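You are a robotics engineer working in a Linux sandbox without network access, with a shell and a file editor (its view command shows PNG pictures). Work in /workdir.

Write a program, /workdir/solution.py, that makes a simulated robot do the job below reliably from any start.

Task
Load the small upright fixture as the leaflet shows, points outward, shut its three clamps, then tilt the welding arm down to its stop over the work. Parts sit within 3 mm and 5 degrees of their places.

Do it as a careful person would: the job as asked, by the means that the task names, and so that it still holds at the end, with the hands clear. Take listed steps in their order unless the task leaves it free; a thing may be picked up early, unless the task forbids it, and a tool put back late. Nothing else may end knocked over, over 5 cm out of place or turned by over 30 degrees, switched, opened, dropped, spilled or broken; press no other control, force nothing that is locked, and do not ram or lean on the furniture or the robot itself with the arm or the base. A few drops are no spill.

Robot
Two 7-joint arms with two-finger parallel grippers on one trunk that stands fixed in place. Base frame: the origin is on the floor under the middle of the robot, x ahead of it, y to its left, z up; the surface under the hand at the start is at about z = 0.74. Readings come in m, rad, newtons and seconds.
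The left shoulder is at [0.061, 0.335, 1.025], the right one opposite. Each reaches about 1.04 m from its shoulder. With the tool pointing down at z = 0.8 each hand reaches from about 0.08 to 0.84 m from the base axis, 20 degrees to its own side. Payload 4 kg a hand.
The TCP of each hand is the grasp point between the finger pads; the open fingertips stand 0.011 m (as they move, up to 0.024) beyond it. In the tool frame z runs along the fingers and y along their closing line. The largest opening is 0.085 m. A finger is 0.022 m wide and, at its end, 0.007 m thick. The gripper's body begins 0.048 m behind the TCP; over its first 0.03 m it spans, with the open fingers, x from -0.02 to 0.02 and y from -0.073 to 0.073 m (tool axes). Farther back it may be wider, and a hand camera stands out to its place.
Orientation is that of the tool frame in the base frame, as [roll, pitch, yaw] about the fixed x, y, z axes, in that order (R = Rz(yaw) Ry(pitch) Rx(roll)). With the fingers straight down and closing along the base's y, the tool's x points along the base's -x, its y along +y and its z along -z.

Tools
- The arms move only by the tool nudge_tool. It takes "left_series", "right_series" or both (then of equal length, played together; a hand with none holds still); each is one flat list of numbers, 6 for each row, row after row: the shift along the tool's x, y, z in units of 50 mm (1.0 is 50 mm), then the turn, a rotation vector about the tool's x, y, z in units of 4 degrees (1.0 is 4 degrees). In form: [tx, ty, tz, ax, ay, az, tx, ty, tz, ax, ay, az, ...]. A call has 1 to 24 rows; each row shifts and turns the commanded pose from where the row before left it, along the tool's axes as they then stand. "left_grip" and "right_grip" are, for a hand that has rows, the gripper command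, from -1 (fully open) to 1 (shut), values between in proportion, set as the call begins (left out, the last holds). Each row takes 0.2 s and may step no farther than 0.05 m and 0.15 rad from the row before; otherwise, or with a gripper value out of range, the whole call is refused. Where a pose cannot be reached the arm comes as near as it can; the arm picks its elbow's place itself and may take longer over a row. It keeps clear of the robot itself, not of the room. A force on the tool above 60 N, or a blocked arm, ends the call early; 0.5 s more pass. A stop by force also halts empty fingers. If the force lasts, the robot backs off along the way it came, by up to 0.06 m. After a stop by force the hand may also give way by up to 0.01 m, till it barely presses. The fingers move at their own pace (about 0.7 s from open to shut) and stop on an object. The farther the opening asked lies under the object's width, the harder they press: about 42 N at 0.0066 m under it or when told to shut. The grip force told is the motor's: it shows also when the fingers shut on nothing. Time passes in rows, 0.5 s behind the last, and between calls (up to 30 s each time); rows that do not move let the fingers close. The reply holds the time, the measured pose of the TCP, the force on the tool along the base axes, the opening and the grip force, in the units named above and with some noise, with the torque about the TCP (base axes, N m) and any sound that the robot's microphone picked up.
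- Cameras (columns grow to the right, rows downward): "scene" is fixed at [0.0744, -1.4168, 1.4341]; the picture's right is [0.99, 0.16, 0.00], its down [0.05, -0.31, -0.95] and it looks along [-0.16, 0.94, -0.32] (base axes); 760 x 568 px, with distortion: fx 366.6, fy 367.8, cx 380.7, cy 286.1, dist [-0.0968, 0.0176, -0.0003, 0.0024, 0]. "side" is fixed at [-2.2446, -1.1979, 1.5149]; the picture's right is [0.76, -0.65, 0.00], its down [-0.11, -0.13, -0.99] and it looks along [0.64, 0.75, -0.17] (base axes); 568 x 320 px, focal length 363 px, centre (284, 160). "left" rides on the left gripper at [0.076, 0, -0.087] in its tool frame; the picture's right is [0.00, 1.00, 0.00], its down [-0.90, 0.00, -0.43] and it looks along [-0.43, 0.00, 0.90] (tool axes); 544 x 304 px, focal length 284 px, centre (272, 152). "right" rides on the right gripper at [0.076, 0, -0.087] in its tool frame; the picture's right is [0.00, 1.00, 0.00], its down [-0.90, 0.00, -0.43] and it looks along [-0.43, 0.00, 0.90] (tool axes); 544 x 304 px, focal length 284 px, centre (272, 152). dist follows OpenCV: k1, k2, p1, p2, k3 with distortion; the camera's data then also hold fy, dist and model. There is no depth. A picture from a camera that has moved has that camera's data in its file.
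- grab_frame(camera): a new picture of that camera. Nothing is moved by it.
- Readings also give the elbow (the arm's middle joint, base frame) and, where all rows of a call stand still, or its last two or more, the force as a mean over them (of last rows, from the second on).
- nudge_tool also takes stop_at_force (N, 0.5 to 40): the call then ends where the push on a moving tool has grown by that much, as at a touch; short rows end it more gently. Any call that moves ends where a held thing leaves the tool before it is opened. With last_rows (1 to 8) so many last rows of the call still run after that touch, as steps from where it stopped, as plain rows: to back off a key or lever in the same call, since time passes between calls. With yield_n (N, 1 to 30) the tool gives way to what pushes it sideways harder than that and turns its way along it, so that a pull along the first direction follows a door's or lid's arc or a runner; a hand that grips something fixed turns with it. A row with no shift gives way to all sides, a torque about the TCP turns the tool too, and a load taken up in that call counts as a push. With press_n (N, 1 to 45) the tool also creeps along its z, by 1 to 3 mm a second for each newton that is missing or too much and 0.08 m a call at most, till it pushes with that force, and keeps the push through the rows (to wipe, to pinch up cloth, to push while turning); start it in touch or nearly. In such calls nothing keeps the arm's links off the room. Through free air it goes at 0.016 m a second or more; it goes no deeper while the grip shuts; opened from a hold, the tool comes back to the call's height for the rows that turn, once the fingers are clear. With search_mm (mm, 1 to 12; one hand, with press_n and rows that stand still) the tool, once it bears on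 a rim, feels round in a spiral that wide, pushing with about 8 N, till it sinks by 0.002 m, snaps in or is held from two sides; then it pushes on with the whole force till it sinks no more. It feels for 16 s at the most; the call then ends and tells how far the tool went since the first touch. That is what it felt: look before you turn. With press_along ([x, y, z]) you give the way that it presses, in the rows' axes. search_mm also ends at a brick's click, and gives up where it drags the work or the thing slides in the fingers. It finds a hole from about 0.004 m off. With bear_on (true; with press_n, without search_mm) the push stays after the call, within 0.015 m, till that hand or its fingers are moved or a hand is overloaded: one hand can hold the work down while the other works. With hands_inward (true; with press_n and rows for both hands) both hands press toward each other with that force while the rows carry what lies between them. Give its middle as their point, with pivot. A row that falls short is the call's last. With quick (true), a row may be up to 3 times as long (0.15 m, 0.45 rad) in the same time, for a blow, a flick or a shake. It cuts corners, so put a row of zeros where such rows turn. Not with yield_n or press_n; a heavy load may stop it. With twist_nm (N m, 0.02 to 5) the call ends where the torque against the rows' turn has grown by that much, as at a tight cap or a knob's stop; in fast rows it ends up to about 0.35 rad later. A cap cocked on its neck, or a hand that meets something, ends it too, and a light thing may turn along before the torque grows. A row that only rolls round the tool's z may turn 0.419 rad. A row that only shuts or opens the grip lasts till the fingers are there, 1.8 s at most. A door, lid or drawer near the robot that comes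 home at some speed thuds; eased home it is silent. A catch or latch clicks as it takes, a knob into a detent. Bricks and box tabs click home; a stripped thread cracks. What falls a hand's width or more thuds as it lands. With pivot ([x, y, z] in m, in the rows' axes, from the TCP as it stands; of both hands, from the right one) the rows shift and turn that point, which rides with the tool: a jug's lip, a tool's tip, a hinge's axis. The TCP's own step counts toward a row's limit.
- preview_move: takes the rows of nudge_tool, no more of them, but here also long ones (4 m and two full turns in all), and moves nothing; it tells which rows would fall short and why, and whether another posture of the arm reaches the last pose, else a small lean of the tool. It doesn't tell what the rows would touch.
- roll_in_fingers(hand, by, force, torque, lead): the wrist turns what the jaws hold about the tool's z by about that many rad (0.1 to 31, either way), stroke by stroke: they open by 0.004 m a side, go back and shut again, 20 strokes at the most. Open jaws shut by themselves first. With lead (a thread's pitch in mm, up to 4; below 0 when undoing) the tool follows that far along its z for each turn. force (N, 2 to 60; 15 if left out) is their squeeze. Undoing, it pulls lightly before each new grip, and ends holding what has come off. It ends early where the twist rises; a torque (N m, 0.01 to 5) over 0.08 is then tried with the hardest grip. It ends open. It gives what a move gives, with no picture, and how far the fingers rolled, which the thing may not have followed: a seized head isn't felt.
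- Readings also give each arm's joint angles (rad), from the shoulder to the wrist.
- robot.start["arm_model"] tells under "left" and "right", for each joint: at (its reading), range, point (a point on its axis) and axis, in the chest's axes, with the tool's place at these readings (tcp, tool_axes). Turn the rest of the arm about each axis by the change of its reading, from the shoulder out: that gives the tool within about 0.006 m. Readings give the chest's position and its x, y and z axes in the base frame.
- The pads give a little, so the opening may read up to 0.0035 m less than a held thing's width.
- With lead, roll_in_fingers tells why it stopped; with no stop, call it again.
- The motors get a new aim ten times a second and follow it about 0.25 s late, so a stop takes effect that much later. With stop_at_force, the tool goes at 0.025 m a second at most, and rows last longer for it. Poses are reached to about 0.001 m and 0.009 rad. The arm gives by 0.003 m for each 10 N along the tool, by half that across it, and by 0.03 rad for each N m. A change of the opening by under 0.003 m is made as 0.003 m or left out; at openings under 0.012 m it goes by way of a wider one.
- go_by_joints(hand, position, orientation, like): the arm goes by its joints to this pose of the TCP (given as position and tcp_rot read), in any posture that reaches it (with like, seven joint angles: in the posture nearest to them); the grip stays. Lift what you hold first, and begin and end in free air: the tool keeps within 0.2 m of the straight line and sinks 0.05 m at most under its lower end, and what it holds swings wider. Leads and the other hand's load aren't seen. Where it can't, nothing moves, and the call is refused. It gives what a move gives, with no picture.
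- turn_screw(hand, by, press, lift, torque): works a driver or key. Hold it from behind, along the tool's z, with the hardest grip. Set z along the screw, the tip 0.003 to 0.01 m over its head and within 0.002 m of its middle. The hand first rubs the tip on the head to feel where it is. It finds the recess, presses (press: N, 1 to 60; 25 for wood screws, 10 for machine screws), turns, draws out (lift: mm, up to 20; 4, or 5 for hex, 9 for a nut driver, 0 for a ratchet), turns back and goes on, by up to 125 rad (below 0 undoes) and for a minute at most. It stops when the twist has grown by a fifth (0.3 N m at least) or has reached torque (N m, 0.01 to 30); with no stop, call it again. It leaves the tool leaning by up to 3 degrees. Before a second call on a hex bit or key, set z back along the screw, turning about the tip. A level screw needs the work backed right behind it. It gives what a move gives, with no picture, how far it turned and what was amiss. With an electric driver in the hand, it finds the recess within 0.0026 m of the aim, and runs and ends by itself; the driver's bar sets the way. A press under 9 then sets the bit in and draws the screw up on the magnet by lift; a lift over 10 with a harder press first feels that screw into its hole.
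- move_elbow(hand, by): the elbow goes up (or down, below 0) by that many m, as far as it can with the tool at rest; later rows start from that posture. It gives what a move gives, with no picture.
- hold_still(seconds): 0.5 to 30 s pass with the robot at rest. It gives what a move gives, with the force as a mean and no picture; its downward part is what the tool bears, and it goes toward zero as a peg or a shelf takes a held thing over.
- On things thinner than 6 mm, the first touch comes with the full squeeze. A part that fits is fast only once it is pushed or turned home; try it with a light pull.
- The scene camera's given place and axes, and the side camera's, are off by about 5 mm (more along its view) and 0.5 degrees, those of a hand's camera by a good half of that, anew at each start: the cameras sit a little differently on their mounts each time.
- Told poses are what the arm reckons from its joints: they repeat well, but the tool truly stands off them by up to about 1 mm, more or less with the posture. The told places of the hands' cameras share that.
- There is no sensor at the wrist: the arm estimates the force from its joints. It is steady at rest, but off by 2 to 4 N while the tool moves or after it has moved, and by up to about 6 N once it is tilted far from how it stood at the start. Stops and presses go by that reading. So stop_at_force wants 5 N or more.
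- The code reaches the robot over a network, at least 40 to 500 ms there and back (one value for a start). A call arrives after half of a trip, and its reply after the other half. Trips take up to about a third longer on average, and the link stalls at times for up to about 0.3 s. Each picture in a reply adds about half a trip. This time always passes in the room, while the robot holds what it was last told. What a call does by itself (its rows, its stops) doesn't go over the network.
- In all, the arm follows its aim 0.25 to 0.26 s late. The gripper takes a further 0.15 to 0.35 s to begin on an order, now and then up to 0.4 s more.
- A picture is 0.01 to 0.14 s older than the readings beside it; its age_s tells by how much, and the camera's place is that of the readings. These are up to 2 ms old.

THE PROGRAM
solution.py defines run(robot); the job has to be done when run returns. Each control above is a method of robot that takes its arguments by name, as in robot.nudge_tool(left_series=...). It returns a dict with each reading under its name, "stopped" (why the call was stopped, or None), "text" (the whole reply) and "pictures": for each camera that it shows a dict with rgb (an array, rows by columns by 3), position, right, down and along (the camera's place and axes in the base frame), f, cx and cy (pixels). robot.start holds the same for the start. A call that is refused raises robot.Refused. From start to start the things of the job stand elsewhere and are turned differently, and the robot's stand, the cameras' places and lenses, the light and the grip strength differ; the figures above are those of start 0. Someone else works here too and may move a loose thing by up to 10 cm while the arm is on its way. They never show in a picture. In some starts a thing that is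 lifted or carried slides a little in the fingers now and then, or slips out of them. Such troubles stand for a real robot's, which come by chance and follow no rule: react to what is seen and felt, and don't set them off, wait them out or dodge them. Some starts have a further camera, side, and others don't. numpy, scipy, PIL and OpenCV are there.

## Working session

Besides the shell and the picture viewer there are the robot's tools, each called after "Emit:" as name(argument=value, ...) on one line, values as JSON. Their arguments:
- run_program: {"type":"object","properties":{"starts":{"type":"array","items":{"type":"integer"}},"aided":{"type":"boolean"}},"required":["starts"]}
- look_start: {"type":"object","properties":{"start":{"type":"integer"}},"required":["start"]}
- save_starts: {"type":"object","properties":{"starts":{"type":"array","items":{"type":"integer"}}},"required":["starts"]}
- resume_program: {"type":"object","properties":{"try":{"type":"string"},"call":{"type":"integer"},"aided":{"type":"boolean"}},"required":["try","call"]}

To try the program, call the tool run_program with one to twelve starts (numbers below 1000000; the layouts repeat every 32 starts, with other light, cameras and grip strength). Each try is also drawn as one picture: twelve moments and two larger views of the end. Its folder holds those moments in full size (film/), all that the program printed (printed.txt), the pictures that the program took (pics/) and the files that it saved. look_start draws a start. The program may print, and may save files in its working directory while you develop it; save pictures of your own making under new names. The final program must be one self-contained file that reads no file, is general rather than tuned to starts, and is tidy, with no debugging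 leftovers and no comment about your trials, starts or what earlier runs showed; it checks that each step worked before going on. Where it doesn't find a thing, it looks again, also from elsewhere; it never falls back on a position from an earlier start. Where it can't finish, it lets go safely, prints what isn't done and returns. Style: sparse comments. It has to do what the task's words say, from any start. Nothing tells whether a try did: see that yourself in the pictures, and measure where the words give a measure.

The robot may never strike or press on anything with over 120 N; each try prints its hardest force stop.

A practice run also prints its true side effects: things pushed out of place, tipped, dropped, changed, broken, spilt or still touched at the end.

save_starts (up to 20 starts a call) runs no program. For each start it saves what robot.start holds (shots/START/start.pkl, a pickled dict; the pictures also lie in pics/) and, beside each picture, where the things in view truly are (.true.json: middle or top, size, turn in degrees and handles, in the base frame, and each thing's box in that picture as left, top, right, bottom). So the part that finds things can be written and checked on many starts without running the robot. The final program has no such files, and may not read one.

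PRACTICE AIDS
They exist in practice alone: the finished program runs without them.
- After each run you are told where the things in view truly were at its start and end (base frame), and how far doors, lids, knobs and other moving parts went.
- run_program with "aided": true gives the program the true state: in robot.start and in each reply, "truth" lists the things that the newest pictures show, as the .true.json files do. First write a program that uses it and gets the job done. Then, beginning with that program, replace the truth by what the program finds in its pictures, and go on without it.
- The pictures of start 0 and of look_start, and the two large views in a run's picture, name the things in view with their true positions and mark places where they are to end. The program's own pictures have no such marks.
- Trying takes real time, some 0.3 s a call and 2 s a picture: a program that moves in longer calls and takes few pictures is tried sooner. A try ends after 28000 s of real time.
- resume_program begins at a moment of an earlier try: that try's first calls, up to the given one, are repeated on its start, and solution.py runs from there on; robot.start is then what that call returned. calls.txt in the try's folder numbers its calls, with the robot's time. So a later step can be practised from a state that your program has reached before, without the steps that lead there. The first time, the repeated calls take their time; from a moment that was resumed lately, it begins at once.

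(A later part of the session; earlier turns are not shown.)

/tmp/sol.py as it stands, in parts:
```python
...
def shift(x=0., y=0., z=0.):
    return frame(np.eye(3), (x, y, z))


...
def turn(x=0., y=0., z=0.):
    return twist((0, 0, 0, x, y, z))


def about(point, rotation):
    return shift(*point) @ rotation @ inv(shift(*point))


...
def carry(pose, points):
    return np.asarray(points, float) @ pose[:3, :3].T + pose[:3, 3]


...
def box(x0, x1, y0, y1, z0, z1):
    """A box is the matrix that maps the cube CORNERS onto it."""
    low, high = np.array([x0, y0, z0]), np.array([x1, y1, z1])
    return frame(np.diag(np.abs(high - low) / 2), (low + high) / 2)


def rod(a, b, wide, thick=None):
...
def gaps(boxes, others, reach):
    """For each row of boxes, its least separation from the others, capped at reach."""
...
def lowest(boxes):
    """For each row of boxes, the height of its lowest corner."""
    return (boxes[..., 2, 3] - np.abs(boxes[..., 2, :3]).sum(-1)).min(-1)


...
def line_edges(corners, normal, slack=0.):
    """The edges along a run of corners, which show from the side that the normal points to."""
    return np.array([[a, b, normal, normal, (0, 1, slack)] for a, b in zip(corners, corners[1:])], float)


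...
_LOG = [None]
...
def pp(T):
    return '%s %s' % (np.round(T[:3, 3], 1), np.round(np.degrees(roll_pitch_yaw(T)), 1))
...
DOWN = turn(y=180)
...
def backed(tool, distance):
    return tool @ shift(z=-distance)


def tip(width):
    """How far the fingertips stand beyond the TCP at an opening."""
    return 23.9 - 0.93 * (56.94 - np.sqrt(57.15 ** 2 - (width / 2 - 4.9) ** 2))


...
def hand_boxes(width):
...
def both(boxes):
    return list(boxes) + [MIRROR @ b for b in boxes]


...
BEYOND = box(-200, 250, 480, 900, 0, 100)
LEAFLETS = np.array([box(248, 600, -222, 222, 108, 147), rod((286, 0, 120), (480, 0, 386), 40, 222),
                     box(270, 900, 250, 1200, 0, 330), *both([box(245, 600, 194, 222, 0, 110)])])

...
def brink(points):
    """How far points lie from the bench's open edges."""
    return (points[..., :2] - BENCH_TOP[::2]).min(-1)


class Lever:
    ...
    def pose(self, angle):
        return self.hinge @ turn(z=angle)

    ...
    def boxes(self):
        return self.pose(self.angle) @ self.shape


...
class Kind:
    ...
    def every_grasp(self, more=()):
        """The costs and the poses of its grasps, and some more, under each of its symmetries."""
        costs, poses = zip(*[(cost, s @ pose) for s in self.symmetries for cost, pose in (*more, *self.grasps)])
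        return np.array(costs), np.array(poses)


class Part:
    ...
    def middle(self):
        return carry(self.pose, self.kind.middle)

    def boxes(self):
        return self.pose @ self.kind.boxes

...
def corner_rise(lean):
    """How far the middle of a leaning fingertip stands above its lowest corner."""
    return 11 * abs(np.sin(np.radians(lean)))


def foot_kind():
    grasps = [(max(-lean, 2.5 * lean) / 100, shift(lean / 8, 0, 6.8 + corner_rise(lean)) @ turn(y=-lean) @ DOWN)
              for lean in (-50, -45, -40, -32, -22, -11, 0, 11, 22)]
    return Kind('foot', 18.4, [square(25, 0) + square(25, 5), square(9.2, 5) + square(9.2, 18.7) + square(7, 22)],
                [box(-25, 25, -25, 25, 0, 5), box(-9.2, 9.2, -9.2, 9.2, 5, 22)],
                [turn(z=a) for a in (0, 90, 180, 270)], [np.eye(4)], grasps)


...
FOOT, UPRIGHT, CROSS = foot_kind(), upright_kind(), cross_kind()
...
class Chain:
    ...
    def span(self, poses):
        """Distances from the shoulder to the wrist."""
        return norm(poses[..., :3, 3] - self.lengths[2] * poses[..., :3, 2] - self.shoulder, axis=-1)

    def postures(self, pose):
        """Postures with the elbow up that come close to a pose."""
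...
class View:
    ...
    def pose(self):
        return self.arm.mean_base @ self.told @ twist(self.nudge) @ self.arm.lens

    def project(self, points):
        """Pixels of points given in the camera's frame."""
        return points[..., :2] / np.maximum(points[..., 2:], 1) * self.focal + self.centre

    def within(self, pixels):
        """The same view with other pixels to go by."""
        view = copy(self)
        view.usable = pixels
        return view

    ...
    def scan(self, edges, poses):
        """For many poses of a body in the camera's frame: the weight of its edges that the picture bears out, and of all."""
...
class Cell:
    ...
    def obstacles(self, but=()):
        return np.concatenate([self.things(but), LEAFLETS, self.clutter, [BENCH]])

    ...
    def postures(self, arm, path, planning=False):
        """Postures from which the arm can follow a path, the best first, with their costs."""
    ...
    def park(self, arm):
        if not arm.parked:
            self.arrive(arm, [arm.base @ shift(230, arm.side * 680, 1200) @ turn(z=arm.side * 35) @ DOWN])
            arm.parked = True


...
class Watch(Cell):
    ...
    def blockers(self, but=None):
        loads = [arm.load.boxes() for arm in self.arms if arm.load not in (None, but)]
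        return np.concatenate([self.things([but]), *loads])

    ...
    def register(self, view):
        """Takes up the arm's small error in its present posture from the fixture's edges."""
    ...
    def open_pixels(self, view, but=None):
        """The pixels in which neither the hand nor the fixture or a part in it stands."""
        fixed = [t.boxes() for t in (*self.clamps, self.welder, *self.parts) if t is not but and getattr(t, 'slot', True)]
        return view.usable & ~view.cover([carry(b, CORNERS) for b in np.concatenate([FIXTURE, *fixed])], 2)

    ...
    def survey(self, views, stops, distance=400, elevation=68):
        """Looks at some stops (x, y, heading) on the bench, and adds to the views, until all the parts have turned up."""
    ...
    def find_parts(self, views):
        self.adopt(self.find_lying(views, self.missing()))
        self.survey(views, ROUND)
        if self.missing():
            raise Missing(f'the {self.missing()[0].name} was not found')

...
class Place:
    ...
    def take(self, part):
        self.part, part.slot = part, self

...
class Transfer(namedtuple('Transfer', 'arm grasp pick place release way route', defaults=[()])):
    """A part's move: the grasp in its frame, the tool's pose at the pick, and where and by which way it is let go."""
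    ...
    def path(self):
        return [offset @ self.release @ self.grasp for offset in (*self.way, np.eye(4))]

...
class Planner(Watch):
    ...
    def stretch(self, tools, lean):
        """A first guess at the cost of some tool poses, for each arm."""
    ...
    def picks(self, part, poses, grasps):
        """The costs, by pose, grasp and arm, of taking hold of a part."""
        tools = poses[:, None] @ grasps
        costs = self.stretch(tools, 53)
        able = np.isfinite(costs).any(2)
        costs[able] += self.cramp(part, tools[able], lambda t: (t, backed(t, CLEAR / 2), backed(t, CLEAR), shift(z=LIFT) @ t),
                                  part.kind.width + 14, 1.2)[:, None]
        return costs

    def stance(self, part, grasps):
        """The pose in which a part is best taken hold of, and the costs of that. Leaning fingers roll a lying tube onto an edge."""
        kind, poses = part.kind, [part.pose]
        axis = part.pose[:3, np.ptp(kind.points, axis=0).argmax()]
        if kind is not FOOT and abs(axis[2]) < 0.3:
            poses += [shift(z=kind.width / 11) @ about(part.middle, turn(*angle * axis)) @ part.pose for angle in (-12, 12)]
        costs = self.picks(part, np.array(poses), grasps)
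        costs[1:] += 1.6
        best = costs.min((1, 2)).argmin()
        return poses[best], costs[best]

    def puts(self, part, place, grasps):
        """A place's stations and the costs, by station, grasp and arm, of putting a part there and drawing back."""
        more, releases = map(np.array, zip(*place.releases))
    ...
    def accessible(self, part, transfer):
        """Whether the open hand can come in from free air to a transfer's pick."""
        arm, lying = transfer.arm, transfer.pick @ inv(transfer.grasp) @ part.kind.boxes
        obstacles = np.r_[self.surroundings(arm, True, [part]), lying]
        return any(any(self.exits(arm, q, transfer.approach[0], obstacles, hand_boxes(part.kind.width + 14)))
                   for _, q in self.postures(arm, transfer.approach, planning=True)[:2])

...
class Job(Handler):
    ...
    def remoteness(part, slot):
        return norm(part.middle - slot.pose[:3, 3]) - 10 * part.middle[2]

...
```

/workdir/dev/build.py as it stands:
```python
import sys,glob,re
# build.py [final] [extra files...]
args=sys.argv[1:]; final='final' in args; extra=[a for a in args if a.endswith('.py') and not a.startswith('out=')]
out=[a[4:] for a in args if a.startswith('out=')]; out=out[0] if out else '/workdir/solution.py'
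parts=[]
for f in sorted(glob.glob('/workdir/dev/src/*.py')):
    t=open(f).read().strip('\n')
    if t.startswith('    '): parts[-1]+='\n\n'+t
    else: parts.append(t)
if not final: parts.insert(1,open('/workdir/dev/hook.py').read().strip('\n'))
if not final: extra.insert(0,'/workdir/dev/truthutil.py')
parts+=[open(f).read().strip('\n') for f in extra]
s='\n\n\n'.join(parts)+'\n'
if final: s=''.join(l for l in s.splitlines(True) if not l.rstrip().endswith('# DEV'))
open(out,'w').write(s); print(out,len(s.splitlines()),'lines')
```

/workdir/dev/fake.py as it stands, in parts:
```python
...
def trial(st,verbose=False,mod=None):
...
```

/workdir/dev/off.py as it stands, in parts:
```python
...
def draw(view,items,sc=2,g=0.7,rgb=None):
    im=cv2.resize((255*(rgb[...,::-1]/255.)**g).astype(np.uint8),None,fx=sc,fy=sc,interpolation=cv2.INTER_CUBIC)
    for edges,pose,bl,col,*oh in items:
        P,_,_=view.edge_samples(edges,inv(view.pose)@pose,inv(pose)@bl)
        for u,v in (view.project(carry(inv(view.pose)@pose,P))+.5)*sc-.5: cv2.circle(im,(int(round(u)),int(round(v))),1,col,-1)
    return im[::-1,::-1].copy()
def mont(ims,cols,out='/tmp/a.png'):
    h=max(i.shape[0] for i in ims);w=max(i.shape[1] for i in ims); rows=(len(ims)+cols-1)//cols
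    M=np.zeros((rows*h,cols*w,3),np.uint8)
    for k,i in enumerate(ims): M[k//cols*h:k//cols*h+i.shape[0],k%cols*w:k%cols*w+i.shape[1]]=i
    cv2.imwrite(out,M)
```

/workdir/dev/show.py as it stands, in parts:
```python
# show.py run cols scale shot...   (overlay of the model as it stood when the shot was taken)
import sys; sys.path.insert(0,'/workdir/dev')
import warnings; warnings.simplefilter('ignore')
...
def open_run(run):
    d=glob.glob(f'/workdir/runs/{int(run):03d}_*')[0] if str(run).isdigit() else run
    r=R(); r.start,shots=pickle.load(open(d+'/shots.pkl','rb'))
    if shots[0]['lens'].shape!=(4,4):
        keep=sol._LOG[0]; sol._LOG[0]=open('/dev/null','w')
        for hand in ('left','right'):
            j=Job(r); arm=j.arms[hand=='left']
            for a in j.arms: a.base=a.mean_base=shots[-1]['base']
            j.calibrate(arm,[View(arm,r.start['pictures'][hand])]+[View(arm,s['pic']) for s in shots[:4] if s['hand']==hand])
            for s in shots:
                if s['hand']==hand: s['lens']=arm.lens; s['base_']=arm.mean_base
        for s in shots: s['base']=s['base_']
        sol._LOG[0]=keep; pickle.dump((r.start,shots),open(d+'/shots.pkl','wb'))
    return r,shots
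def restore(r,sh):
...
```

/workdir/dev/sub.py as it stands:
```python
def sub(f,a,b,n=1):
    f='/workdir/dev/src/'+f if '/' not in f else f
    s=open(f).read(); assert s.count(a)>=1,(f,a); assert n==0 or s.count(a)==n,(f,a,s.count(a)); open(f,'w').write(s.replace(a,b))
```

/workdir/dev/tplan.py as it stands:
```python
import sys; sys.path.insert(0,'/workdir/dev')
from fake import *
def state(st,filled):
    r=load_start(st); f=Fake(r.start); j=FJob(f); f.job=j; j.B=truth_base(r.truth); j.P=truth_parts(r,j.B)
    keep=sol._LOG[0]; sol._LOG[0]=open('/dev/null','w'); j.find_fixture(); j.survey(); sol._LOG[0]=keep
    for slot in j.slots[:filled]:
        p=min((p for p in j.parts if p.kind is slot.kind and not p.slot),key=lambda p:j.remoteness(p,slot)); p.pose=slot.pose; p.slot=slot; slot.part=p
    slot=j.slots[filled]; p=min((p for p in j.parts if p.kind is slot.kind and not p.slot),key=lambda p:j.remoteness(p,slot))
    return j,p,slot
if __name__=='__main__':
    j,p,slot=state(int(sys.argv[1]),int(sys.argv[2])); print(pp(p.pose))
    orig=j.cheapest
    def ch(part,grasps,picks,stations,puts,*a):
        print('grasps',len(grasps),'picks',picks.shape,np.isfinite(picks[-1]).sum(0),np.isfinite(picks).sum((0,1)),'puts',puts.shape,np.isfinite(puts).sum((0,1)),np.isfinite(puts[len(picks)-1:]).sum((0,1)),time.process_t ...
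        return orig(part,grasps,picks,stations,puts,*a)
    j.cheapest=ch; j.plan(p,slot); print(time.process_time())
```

View /tmp/a.png

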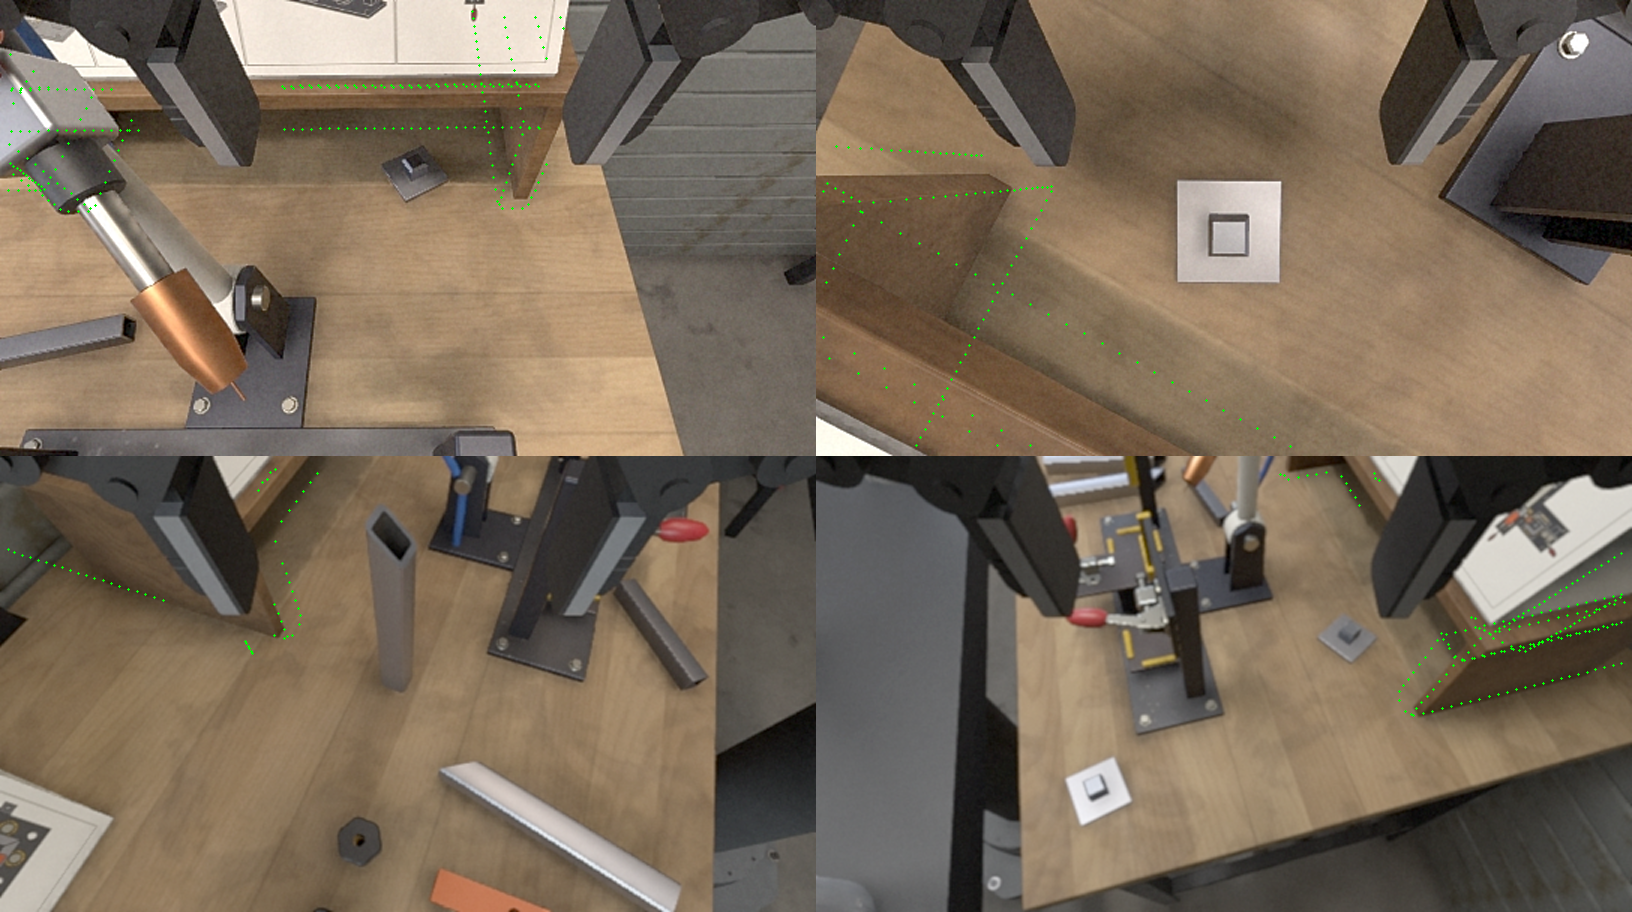

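```bash
cd /workdir && export OMP_NUM_THREADS=1 OPENBLAS_NUM_THREADS=1; cat > /tmp/v.py <<'E'
import sys; sys.path.insert(0,'/workdir/dev')
from show import *
from scipy.optimize import least_squares
sol._LOG[0]=open('/dev/null','w')
V=[]
for run in ('runs/015_start4','runs/015_start6','runs/015_start14','runs/015_start16','runs/015_start9'):
    r,shots=open_run(run)
    for k,sh in enumerate(shots[:30]):
        if k<2: continue
        j,arm,v=restore(r,sh)
        px=v.project(carry(inv(v.pose),[(250,-200,130),(250,-100,130),(250,100,130),(250,200,130),(250,-200,0),(250,200,0)]))
        d=carry(inv(v.pose),[(250,0,100)])[0,2]
        if d>50 and ((px>0)&(px<v.size)).all(1).sum()>=2 and arm.load is None:
            j.register(v); V.append((j,v,sh))
print(len(V))
def model(p):
    x,zt,zb,y,lx,li,lo=p
    return np.array([box(x,600,-y,y,zb,zt),*both([box(lx,600,li,lo,0,zb)])])
def edges(p):
    x,zt,zb,y,lx,li,lo=p
    E=[line_edges([(x,-y,zt),(x,y,zt)],(0,0,1)),line_edges([(x,-y,zb),(x,y,zb)],(-1,0,0))]
    for s in (1,-1):
        E+=[line_edges([(lx,s*li,zb),(lx,s*li,0),(lx,s*lo,0),(lx,s*lo,zb)],(-1,0,0)),line_edges([(lx,s*li,0),(400,s*li,0)],(0,-s,0)),line_edges([(lx,s*lo,0),(400,s*lo,0)],(0,s,0)),
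            line_edges([(x,s*y,zb),(x,s*y,zt)],(-1,0,0)),line_edges([(x,s*y,zb),(400,s*y,zb)],(0,s,0))]
    return np.concatenate(E)
def score(p):
    return sum(v.within(j.open_pixels(v)).scan(edges(p),inv(v.pose)[None])[0,0] for j,v,sh in V) 
U=[(j,v.within(j.open_pixels(v)),sh) for j,v,sh in V]
def score(p): 
    e=edges(p); return sum(v.scan(e,inv(v.pose)[None])[0,0] for j,v,sh in U)
p=np.array([252,145,127,218,255,200,212.])
for it in range(3):
    for k in range(7):
        c=[(score(p+np.eye(7)[k]*d),d) for d in np.arange(-10,10.1,1)]; p[k]+=max(c)[1]
    print(p,score(p))
mont([draw(v,[(edges(p),np.eye(4),j.blockers(),(0,255,0))],1,rgb=sh['pic']['rgb']) for j,v,sh in V[::max(1,len(V)//6)][:6]],3)
E
python /tmp/v.py
```

```text
20
[245. 144. 117. 220. 258. 210. 222.] 372.69854179630056
[236. 152. 116. 221. 256. 211. 225.] 426.18578251916915
[236. 151. 116. 221. 256. 211. 225.] 426.9319014074281
```

View /tmp/a.png

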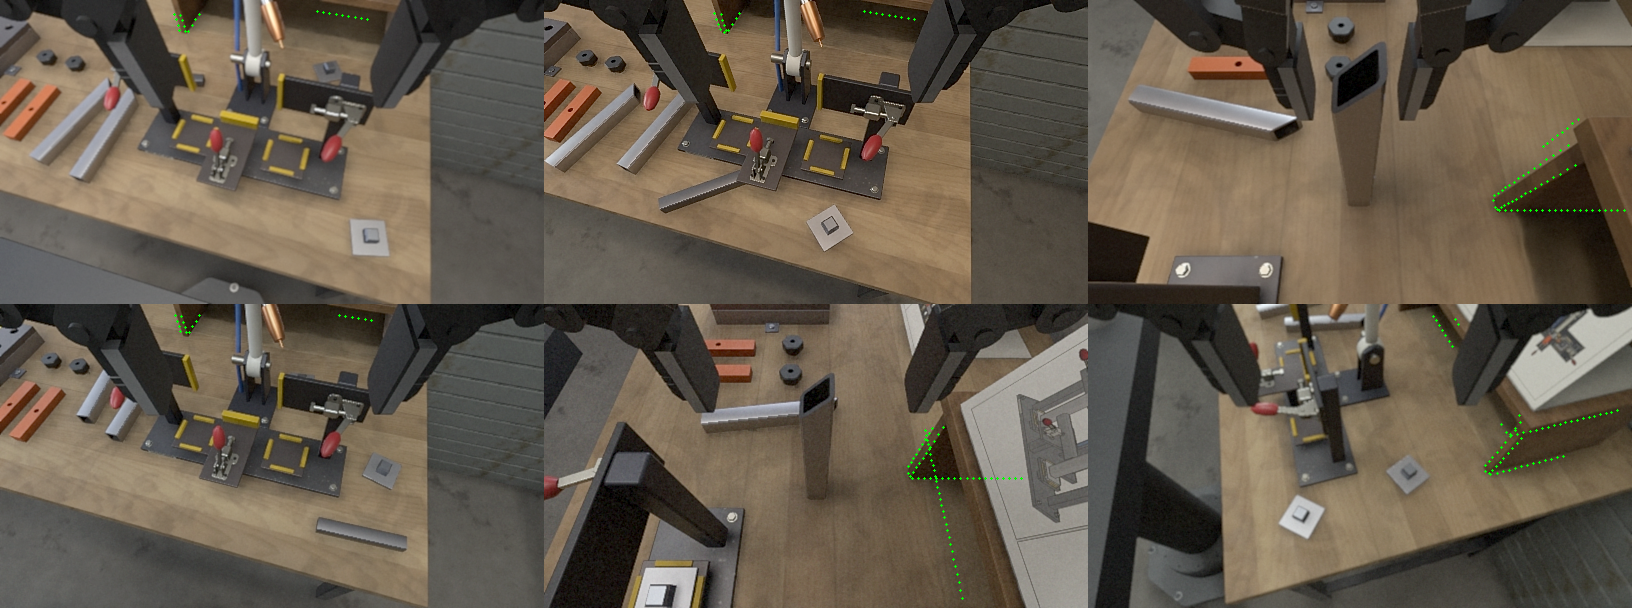

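```bash
cd /workdir && export OMP_NUM_THREADS=1 OPENBLAS_NUM_THREADS=1; cat > /tmp/v.py <<'E'
import sys; sys.path.insert(0,'/workdir/dev')
from show import *
sol._LOG[0]=open('/dev/null','w')
ims=[]
def crop(run,k,c,half=70):
    r,shots=open_run(run); sh=shots[k]; j,arm,v=restore(r,sh); j.register(v)
    s=np.sign(c[1]); sc=5
    im=cv2.resize((255*(sh['pic']['rgb'][...,::-1]/255.)**0.6).astype(np.uint8),None,fx=sc,fy=sc,interpolation=cv2.INTER_CUBIC)
    P=lambda p:tuple(((v.project(carry(inv(v.pose),p))+.5)*sc).round().astype(int).tolist())
    for z in range(100,161,10):
        for y in (224,190): cv2.circle(im,P((256,s*y,z)),2,(0,255,0) if z%20==0 else (0,0,255),-1)
    for x in (266,276,286,296): cv2.circle(im,P((x,s*224,140)),2,(255,0,0),-1)
    u,w=P(c); im=cv2.copyMakeBorder(im,400,400,400,400,0)
    return im[w+400-250:w+400+250,u+400-270:u+400+270][::-1,::-1].copy()
mont([crop('runs/015_start4',17,(256,-210,120)),crop('runs/015_start4',3,(256,-210,120)),crop('runs/015_start6',28,(256,210,100))],3)
E
python /tmp/v.py
```

```text
(no output)
```

View /tmp/a.png

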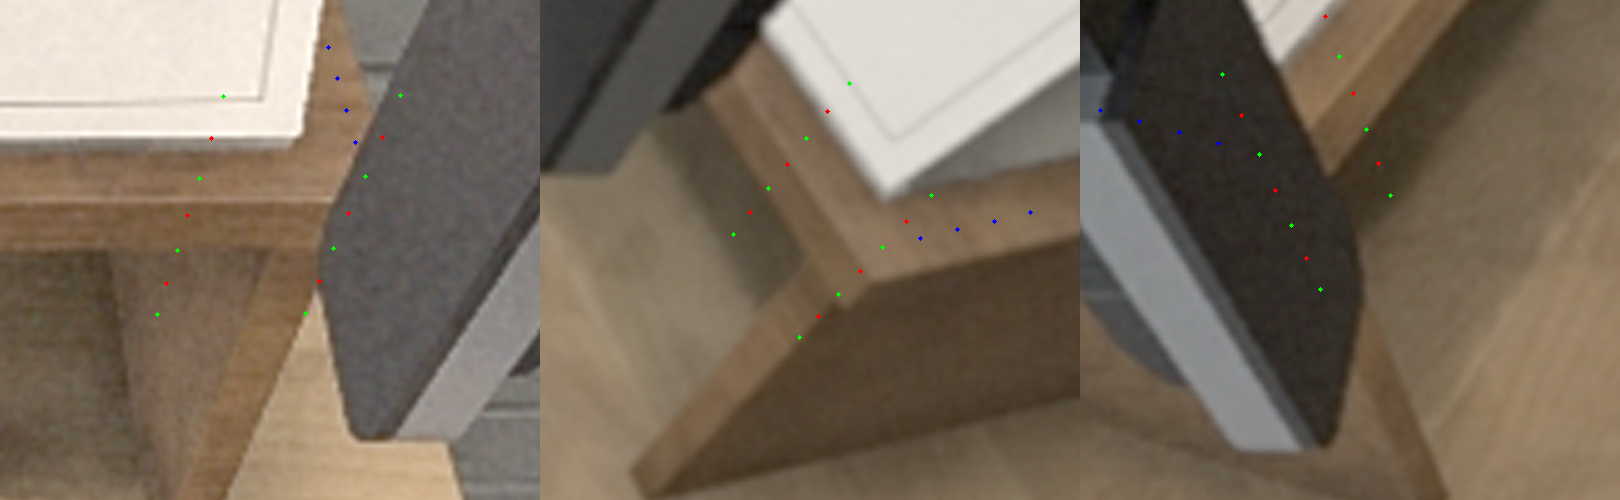

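```bash
cd /workdir && export OMP_NUM_THREADS=1 OPENBLAS_NUM_THREADS=1; python - <<'E'
import sys; sys.path.insert(0,'dev')
from sub import sub
sub('20_model.py','''LEAFLETS = np.array([box(248, 600, -222, 222, 108, 147), rod((286, 0, 120), (480, 0, 386), 40, 222),
                     box(270, 900, 250, 1200, 0, 330), *both([box(245, 600, 194, 222, 0, 110)])])''','''LEAFLETS = np.array([box(253, 600, -232, 232, 118, 136), rod((280, 0, 130), (466, 0, 409), 16, 224),
                     box(270, 900, 250, 1200, 0, 330), *both([box(253, 600, 208, 227, 0, 120)])])''')
sub('/workdir/dev/tplan.py','j.survey()','j.find_parts()')
E
cat > dev/tpush.py <<'E'
# can a pushed part be taken hold of?  tpush.py n layouts...
import sys; sys.path.insert(0,'/workdir/dev')
from tplan import *
sol._LOG[0]=open('/dev/null','w')
def pushed(j,p,rng):
    for _ in range(200):
        d,a=rng.uniform(40,100),rng.uniform(0,2*np.pi); q=Part(p.kind,shift(d*np.cos(a),d*np.sin(a))@p.pose)
        if brink(q.middle)>25 and gaps(q.boxes()[None],j.obstacles([p])[:-1],9)[0]>3: return q.pose
def able(j,p):
    costs,grasps=p.kind.every_grasp(); pose,first=j.stance(p,grasps); first=first+costs[:,None]
    for n in np.argsort(first.ravel())[:25]:
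        g,a=divmod(n,2)
        if not np.isfinite(first[g,a]): break
        t=Transfer(j.arms_in_use[a],grasps[g],pose@grasps[g],None,None,None)
        if j.accessible(p,t): return first[g,a]
    return np.inf
if __name__=='__main__':
  N={}
  for st in map(int,sys.argv[2:]):
    rng=np.random.default_rng(st)
    j,_,_=state(st,0)
    for a in j.arms: j.park(a)
    for kind,filled in ((FOOT,0),(UPRIGHT,2),(CROSS,4)):
        for slot in j.slots[:filled]:
            if not slot.part:
                p=min((p for p in j.parts if p.kind is slot.kind and not p.slot),key=lambda p:j.remoteness(p,slot)); p.pose=slot.pose; slot.take(p)
        for p in [p for p in j.parts if p.kind is kind]:
            home=p.pose
            for _ in range(int(sys.argv[1])):
                p.pose=home; pose=pushed(j,p,rng)
                if pose is None: continue
                p.pose=pose; c=able(j,p); N.setdefault(kind.name,[]).append(c)
                if not np.isfinite(c): print(st,kind.name,p.middle[:2].round(),round(math.degrees(math.atan2(*(p.pose[1::-1,0 if kind is FOOT else 2 if kind is UPRIGHT else 1]))))%180,'gap',gaps(p.boxes()[None],j.obstacles([p])[:-1],50).round(),flush=True)
            p.pose=home
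  print({k:(len(v),int(np.isinf(v).sum())) for k,v in N.items()})
E
python dev/build.py out=/tmp/sol.py; (NOBUILD=1 timeout 560 python -W ignore dev/tpush.py 8 $(seq 0 10) > /tmp/p0.txt 2>&1 & NOBUILD=1 timeout 560 python -W ignore dev/tpush.py 8 $(seq 11 21) > /tmp/p1.txt 2>&1; wait); cat /tmp/p0.txt /tmp/p1.txt
```

```text
/tmp/sol.py 2268 lines
0 cross tube [-61.   8.] 90 gap [5.]
2 foot [197. -28.] 41 gap [7.]
2 upright [ -4. 241.] 175 gap [12.]
3 upright [-29. 344.] 172 gap [7.]
4 foot [307. -61.] 120 gap [50.]
4 foot [ 310. -151.] 120 gap [23.]
5 upright [-44. 278.] 0 gap [5.]
5 upright [-32. 348.] 178 gap [8.]
5 upright [-21. 344.] 178 gap [8.]
5 upright [-37. 352.] 178 gap [4.]
7 foot [-91.  -6.] 145 gap [10.]
7 upright [  6. 263.] 178 gap [7.]
10 foot [210. -30.] 100 gap [25.]
10 foot [237. -52.] 100 gap [50.]
10 foot [ 266. -160.] 100 gap [20.]
10 upright [  5. 273.] 11 gap [9.]
10 upright [-27. 267.] 11 gap [9.]
10 upright [-17. 264.] 11 gap [5.]
{'foot': (176, 7), 'upright': (176, 10), 'cross tube': (88, 1)}
11 upright [ 44. 267.] 8 gap [9.]
11 upright [ 20. 268.] 8 gap [14.]
11 upright [ 42. 276.] 8 gap [18.]
13 foot [-81.  -9.] 79 gap [5.]
13 upright [ 28. 247.] 177 gap [6.]
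13 upright [ 70. 190.] 178 gap [7.]
14 foot [224.  10.] 6 gap [41.]
14 foot [201. -16.] 6 gap [18.]
14 foot [261. -65.] 6 gap [50.]
15 foot [-76. -53.] 68 gap [4.]
19 upright [-14. 254.] 12 gap [10.]
19 upright [-51. 253.] 9 gap [13.]
20 upright [-66. 277.] 5 gap [6.]
21 upright [-66. 244.] 0 gap [9.]
21 upright [-40. 347.] 174 gap [6.]
{'foot': (176, 5), 'upright': (176, 10), 'cross tube': (88, 0)}
```

```bash
cd /workdir && export OMP_NUM_THREADS=1 OPENBLAS_NUM_THREADS=1; python - <<'E'
import sys; sys.path.insert(0,'dev')
from sub import sub
sub('25_parts.py','''    grasps = [(max(-lean, 2.5 * lean) / 100, shift(lean / 8, 0, 6.8 + corner_rise(lean)) @ turn(y=-lean) @ DOWN)
              for lean in (-50, -45, -40, -32, -22, -11, 0, 11, 22)]''','''    grasps = [(max(-lean, 2.5 * lean) / 100 + 2 * (lean < -50),
               shift(lean / 8, 0, 6.8 + corner_rise(lean)) @ turn(y=-lean) @ DOWN)
              for lean in (-66, -58, -50, -45, -40, -32, -22, -11, 0, 11, 22)]''')
sub('70_handle.py','''        costs = self.stretch(tools, 53)
''','''        costs = self.stretch(tools, 68 if part.kind is FOOT else 53)
''')
sub('70_handle.py','''        """The pose in which a part is best taken hold of, and the costs of that. Leaning fingers roll a lying tube onto an edge."""
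        kind, poses = part.kind, [part.pose]
        axis = part.pose[:3, np.ptp(kind.points, axis=0).argmax()]
        if kind is not FOOT and abs(axis[2]) < 0.3:
            poses += [shift(z=kind.width / 11) @ about(part.middle, turn(*angle * axis)) @ part.pose for angle in (-12, 12)]
        costs = self.picks(part, np.array(poses), grasps)
        costs[1:] += 1.6
''','''        """The pose in which a part is best taken hold of, and the costs of that.
        Fingers that close askew swivel a foot, and roll a lying tube onto an edge."""
        kind, poses = part.kind, [part.pose]
        axis = part.pose[:3, np.ptp(kind.points, axis=0).argmax()]
        if kind is FOOT:
            poses += [part.pose @ turn(z=angle) for angle in (-12, 12, -24, 24)]
        elif abs(axis[2]) < 0.3:
            poses += [shift(z=kind.width / 11) @ about(part.middle, turn(*angle * axis)) @ part.pose for angle in (-12, 12)]
        costs = self.picks(part, np.array(poses), grasps)
        costs[1:] += 1.6
        costs[3:] += 1
''')
E
python dev/build.py out=/tmp/sol.py; sed -i 's/for kind,filled in ((FOOT,0),(UPRIGHT,2),(CROSS,4)):/for kind,filled in ((FOOT,0),(UPRIGHT,2),(CROSS,4))[:int(os.environ.get("KINDS",3))]:/' dev/tpush.py; (KINDS=1 NOBUILD=1 timeout 560 python -W ignore dev/tpush.py 16 $(seq 0 10) > /tmp/p0.txt 2>&1 & KINDS=1 NOBUILD=1 timeout 560 python -W ignore dev/tpush.py 16 $(seq 11 21) > /tmp/p1.txt 2>&1; wait); cat /tmp/p0.txt /tmp/p1.txt
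```

```text
/tmp/sol.py 2273 lines
4 foot [307. -61.] 120 gap [50.]
4 foot [ 310. -151.] 120 gap [23.]
4 foot [ 298. -138.] 120 gap [36.]
4 foot [ 289. -127.] 120 gap [47.]
7 foot [-91.  -6.] 145 gap [10.]
7 foot [-98. -11.] 145 gap [11.]
{'foot': (352, 6)}
13 foot [-81.  -9.] 79 gap [5.]
13 foot [-80. -18.] 79 gap [4.]
{'foot': (352, 2)}
```

```bash
cd /workdir && export OMP_NUM_THREADS=1 OPENBLAS_NUM_THREADS=1; cat > /tmp/d4.py <<'E'
import sys; sys.path.insert(0,'/workdir/dev')
from tpush import *
j,_,_=state(4,0)
for a in j.arms: j.park(a)
p=max((p for p in j.parts if p.kind is FOOT),key=lambda p:p.middle[0])
for xy in ((285,-115),(289,-127),(307,-61)):
    p.pose=shift(*xy)@turn(z=30)
    costs,grasps=p.kind.every_grasp(); pose,first=j.stance(p,grasps); first=first+costs[:,None]
    print(xy,pp(pose),np.isfinite(first).sum(0),able(j,p))
    for yaw in (0,-12,12,-24,24):
      for lean in (-45,-50,-58,-66):
        g=shift(lean / 8, 0, 6.8 + corner_rise(lean)) @ turn(y=-lean) @ DOWN@shift(z=-tip(18.4))
        t=p.pose@turn(z=yaw+180)@g
        hb=hand_boxes(32); ob=j.obstacles([p])[:-1]
        G=np.array([gaps((x@hb)[:,None],ob,30) for x in (t,backed(t,22),shift(z=15)@t)]).min(0)
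        print('  ',yaw,lean,pp(t@inv(DOWN)),'gap',G.min().round(),G.argmin(),'low',lowest((t@hb)[None,:10]).round(1),lowest((t@hb)[None,10:]).round(),[len(j.postures(a,[backed(t,22),t,shift(z=15)@t],True)) for a in j.arms],j.arms[0].chain.span(inv(j.arms[0].base)@t).round())
E
NOBUILD=1 python -W ignore /tmp/d4.py
```

```text
(285, -115) [ 285. -115.    0.] [-0. -0. 30.] [0 0] inf
   0 -45 [ 275.2 -120.7   31.5] [   0.   45. -150.] gap -11.0 13 low [7.4] [51.] [32, 0] 416.0
   0 -50 [ 274.5 -121.    30.6] [   0.   50. -150.] gap -4.0 13 low [7.4] [42.] [31, 0] 401.0
   0 -58 [ 273.7 -121.5   28.8] [  -0.   58. -150.] gap -2.0 4 low [7.3] [27.] [28, 0] 384.0
   0 -66 [ 273.2 -121.8   26.6] [   0.   66. -150.] gap -2.0 4 low [7.2] [12.] [23, 0] 378.0
   -12 -45 [ 274.2 -118.5   31.5] [   0.   45. -162.] gap -8.0 13 low [7.4] [51.] [31, 30] 406.0
   -12 -50 [ 273.5 -118.7   30.6] [   0.   50. -162.] gap -0.0 13 low [7.4] [42.] [19, 28] 390.0
   -12 -58 [ 272.6 -119.    28.8] [   0.   58. -162.] gap -9.0 17 low [7.3] [27.] [0, 0] 371.0
   -12 -66 [ 272.  -119.2   26.6] [   0.   66. -162.] gap -9.0 17 low [7.2] [12.] [0, 0] 364.0
   12 -45 [ 276.6 -122.6   31.5] [   0.   45. -138.] gap -14.0 13 low [7.4] [51.] [30, 0] 441.0
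   12 -50 [ 276.  -123.1   30.6] [  -0.   50. -138.] gap -18.0 4 low [7.4] [42.] [32, 0] 428.0
   12 -58 [ 275.3 -123.7   28.8] [   0.   58. -138.] gap -17.0 4 low [7.3] [27.] [30, 0] 416.0
   12 -66 [ 274.9 -124.1   26.6] [  -0.   66. -138.] gap -14.0 4 low [7.2] [12.] [25, 0] 412.0
   -24 -45 [ 273.8 -116.2   31.5] [  -0.   45. -174.] gap -6.0 13 low [7.4] [51.] [25, 22] 411.0
   -24 -50 [ 273.  -116.3   30.6] [  -0.   50. -174.] gap -5.0 16 low [7.4] [42.] [1, 0] 396.0
   -24 -58 [ 272.  -116.4   28.8] [  -0.   58. -174.] gap -34.0 17 low [7.3] [27.] [0, 0] 378.0
   -24 -66 [ 271.5 -116.4   26.6] [  -0.   66. -174.] gap -51.0 19 low [7.2] [12.] [0, 0] 371.0
   24 -45 [ 278.4 -124.1   31.5] [   0.   45. -126.] gap -26.0 18 low [7.4] [51.] [30, 0] 476.0
   24 -50 [ 277.9 -124.8   30.6] [   0.   50. -126.] gap -20.0 4 low [7.4] [42.] [28, 0] 468.0
   24 -58 [ 277.3 -125.6   28.8] [   0.   58. -126.] gap -26.0 4 low [7.3] [27.] [30, 0] 460.0
   24 -66 [ 277.  -126.    26.6] [   0.   66. -126.] gap -30.0 4 low [7.2] [12.] [24, 0] 460.0
(289, -127) [ 289. -127.    0.] [-0. -0. 18.] [2 2] inf
   0 -45 [ 279.2 -132.7   31.5] [   0.   45. -150.] gap -15.0 13 low [7.4] [51.] [34, 0] 419.0
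   0 -50 [ 278.5 -133.    30.6] [   0.   50. -150.] gap -14.0 4 low [7.4] [42.] [31, 0] 404.0
   0 -58 [ 277.7 -133.5   28.8] [  -0.   58. -150.] gap -14.0 4 low [7.3] [27.] [31, 0] 387.0
   0 -66 [ 277.2 -133.8   26.6] [   0.   66. -150.] gap -12.0 4 low [7.2] [12.] [27, 0] 381.0
   -12 -45 [ 278.2 -130.5   31.5] [   0.   45. -162.] gap -12.0 13 low [7.4] [51.] [31, 30] 407.0
   -12 -50 [ 277.5 -130.7   30.6] [   0.   50. -162.] gap -4.0 13 low [7.4] [42.] [22, 28] 391.0
   -12 -58 [ 276.6 -131.    28.8] [   0.   58. -162.] gap 2.0 13 low [7.3] [27.] [0, 0] 372.0
   -12 -66 [ 276.  -131.2   26.6] [   0.   66. -162.] gap 4.0 17 low [7.2] [12.] [0, 0] 365.0
   12 -45 [ 280.6 -134.6   31.5] [   0.   45. -138.] gap -26.0 4 low [7.4] [51.] [30, 0] 444.0
   12 -50 [ 280.  -135.1   30.6] [  -0.   50. -138.] gap -29.0 4 low [7.4] [42.] [32, 0] 432.0
   12 -58 [ 279.3 -135.7   28.8] [   0.   58. -138.] gap -25.0 4 low [7.3] [27.] [27, 0] 420.0
   12 -66 [ 278.9 -136.1   26.6] [  -0.   66. -138.] gap -24.0 4 low [7.2] [12.] [25, 0] 417.0
   -24 -45 [ 277.8 -128.2   31.5] [  -0.   45. -174.] gap -9.0 13 low [7.4] [51.] [27, 30] 411.0
   -24 -50 [ 277.  -128.3   30.6] [  -0.   50. -174.] gap -3.0 17 low [7.4] [42.] [1, 0] 395.0
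   -24 -58 [ 276.  -128.4   28.8] [  -0.   58. -174.] gap -33.0 17 low [7.3] [27.] [0, 0] 377.0
   -24 -66 [ 275.5 -128.4   26.6] [  -0.   66. -174.] gap -46.0 19 low [7.2] [12.] [0, 0] 370.0
   24 -45 [ 282.4 -136.1   31.5] [   0.   45. -126.] gap -30.0 18 low [7.4] [51.] [28, 0] 480.0
   24 -50 [ 281.9 -136.8   30.6] [   0.   50. -126.] gap -32.0 4 low [7.4] [42.] [28, 0] 472.0
   24 -58 [ 281.3 -137.6   28.8] [   0.   58. -126.] gap -38.0 4 low [7.3] [27.] [26, 0] 465.0
   24 -66 [ 281.  -138.    26.6] [   0.   66. -126.] gap -40.0 4 low [7.2] [12.] [22, 0] 466.0
(307, -61) [307. -61.   0.] [-0. -0. 30.] [0 0] inf
   0 -45 [297.2 -66.7  31.5] [   0.   45. -150.] gap -30.0 13 low [7.4] [51.] [31, 26] 449.0
   0 -50 [296.5 -67.   30.6] [   0.   50. -150.] gap -22.0 13 low [7.4] [42.] [30, 24] 433.0
   0 -58 [295.7 -67.5  28.8] [  -0.   58. -150.] gap -12.0 13 low [7.3] [27.] [0, 0] 414.0
   0 -66 [295.2 -67.8  26.6] [   0.   66. -150.] gap -11.0 13 low [7.2] [12.] [0, 0] 406.0
   -12 -45 [296.2 -64.5  31.5] [   0.   45. -162.] gap -27.0 13 low [7.4] [51.] [29, 22] 444.0
   -12 -50 [295.5 -64.7  30.6] [   0.   50. -162.] gap -19.0 13 low [7.4] [42.] [0, 0] 427.0
   -12 -58 [294.6 -65.   28.8] [   0.   58. -162.] gap -24.0 17 low [7.3] [27.] [0, 0] 408.0
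   -12 -66 [294.  -65.2  26.6] [   0.   66. -162.] gap -39.0 17 low [7.2] [12.] [0, 0] 399.0
   12 -45 [298.6 -68.6  31.5] [   0.   45. -138.] gap -32.0 13 low [7.4] [51.] [31, 0] 468.0
   12 -50 [298.  -69.1  30.6] [  -0.   50. -138.] gap -27.0 17 low [7.4] [42.] [30, 0] 455.0
   12 -58 [297.3 -69.7  28.8] [   0.   58. -138.] gap -18.0 13 low [7.3] [27.] [30, 0] 439.0
   12 -66 [296.9 -70.1  26.6] [  -0.   66. -138.] gap -16.0 13 low [7.2] [12.] [23, 0] 434.0
   -24 -45 [295.8 -62.2  31.5] [  -0.   45. -174.] gap -24.0 13 low [7.4] [51.] [10, 8] 454.0
   -24 -50 [295.  -62.3  30.6] [  -0.   50. -174.] gap -15.0 13 low [7.4] [42.] [0, 0] 438.0
   -24 -58 [294.  -62.4  28.8] [  -0.   58. -174.] gap -20.0 17 low [7.3] [27.] [0, 0] 421.0
   -24 -66 [293.5 -62.4  26.6] [  -0.   66. -174.] gap -33.0 17 low [7.2] [12.] [0, 0] 413.0
   24 -45 [300.4 -70.1  31.5] [   0.   45. -126.] gap -38.0 16 low [7.4] [51.] [34, 0] 500.0
   24 -50 [299.9 -70.8  30.6] [   0.   50. -126.] gap -39.0 17 low [7.4] [42.] [34, 0] 489.0
   24 -58 [299.3 -71.6  28.8] [   0.   58. -126.] gap -26.0 16 low [7.3] [27.] [32, 0] 479.0
   24 -66 [299.  -72.   26.6] [   0.   66. -126.] gap -23.0 14 low [7.2] [12.] [22, 0] 477.0
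```

```bash
cd /workdir && export OMP_NUM_THREADS=1 OPENBLAS_NUM_THREADS=1; python - <<'E'
import sys; sys.path.insert(0,'dev')
from sub import sub
sub('70_handle.py','''for angle in (-12, 12, -24, 24)]''','''for angle in (-6, 6, -12, 12, -18, 18, -25, 25)]''')
sub('70_handle.py','''        costs[1:] += 1.6
        costs[3:] += 1
''','''        costs[1:] += 1.6 + np.arange(len(poses) - 1)[:, None, None] // 2 / 3
''')
sub('25_parts.py','(-66, -58, -50, -45,','(-64, -56, -50, -45,')
E
python dev/build.py out=/tmp/sol.py; NOBUILD=1 python -W ignore /tmp/d4.py | grep "^("; cat > /tmp/d4b.py <<'E'
import sys; sys.path.insert(0,'/workdir/dev')
from fake import *
def mod(j):
    p=max((p for p in j.P if p.kind is FOOT),key=lambda p:p.middle[0]); p.pose=shift(285,-115)@turn(z=30)
trial(4,1,mod)
E
NOBUILD=1 timeout 400 python -W ignore /tmp/d4b.py | grep -v "trial\|hemmed" | cut -c1-160 | head -20
```

```text
/tmp/sol.py 2272 lines
(285, -115) [ 285. -115.    0.] [-0. -0. 24.] [2 2] 4.990999841783427
(289, -127) [ 289. -127.    0.] [-0. -0. 18.] [2 2] 6.601601491882221
(307, -61) [307. -61.   0.] [-0. -0. 30.] [0 0] inf
  9.0    chain 33 [('left', array([-100., -156.,    0.]), 5.9), ('left', array([  0., -75.,  30.]), 8.1)]
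  9.0 PICK right foot left None 0 [ -87.1 -218.7   32.4] [  0. -11.  12.] [-100. -156.    0.] [ -0.  -0. 180.]
 11.5 PUT right foot left None 0 [ -87.1 -218.7   32.4] [  0. -11.  12.] [-100. -156.    0.] [ -0.  -0. 180.]
 12.4    chain 20 [('left', array([  0., -75.,  30.]), 6.0)]
 12.4 PICK right foot left right foot 0 [-100.  -145.6   32.2] [ 0. 40. 90.] [  0.  -75.2  29.8] [ -0.  -0. -90.]
 16.1 PUT right foot left right foot 0 [-100.  -145.6   32.2] [ 0. 40. 90.] [  0.  -75.2  29.8] [ -0.  -0. -90.]
 16.2 slot right foot [0. 0. 0.] 0.0
 23.9    chain 91 [('right', array([-100., -156.,    0.]), 14.1), ('left', array([ 0., 75., 30.]), 10.1)]
 24.0 PICK left foot right None 0 [ 272.6 -120.5   27.2] [  -0.   64. -156.] [-100. -156.    0.] [-0. -0. 90.]
 32.2 PUT left foot right None 0 [ 272.6 -120.5   27.2] [  -0.   64. -156.] [-100. -156.    0.] [-0. -0. 90.]
 33.8    chain 13 [('right', array([ 0., 75., 30.]), 7.9)]
 33.8 PICK left foot right left foot 0 [-100.  -145.6   32.2] [ 0. 40. 90.] [ 0.  75.2 29.8] [  -0.   -0. -180.]
 40.7 PUT left foot right left foot 0 [-100.  -145.6   32.2] [ 0. 40. 90.] [ 0.  75.2 29.8] [  -0.   -0. -180.]
 40.8 slot left foot [-0. -0.  0.] 0.0
 45.2    chain 36 [('left', array([-20., 228.,   0.]), 6.9), ('right', array([ -0., -76.,  35.]), 5.6)]
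 45.2 PICK right upright left None 0 [  1.2 224.   28.5] [  -0.  -28. -180.] [-20. 228.   0.] [ -0.  -0. -90.]
 48.6 PUT right upright left None 0 [  1.2 224.   28.5] [  -0.  -28. -180.] [-20. 228.   0.] [ -0.  -0. -90.]
 49.3    chain 10 [('left', array([ -0., -76.,  35.]), 5.6)]
 49.3 PICK right upright left right upright 0 [-20.  222.  161.6] [-0. -0. 90.] [ -0.3 -75.9  34.8] [ -0.  -0. 180.]
 49.8 PUT right upright left right upright 0 [-20.  222.  161.6] [-0. -0. 90.] [ -0.3 -75.9  34.8] [ -0.  -0. 180.]
```

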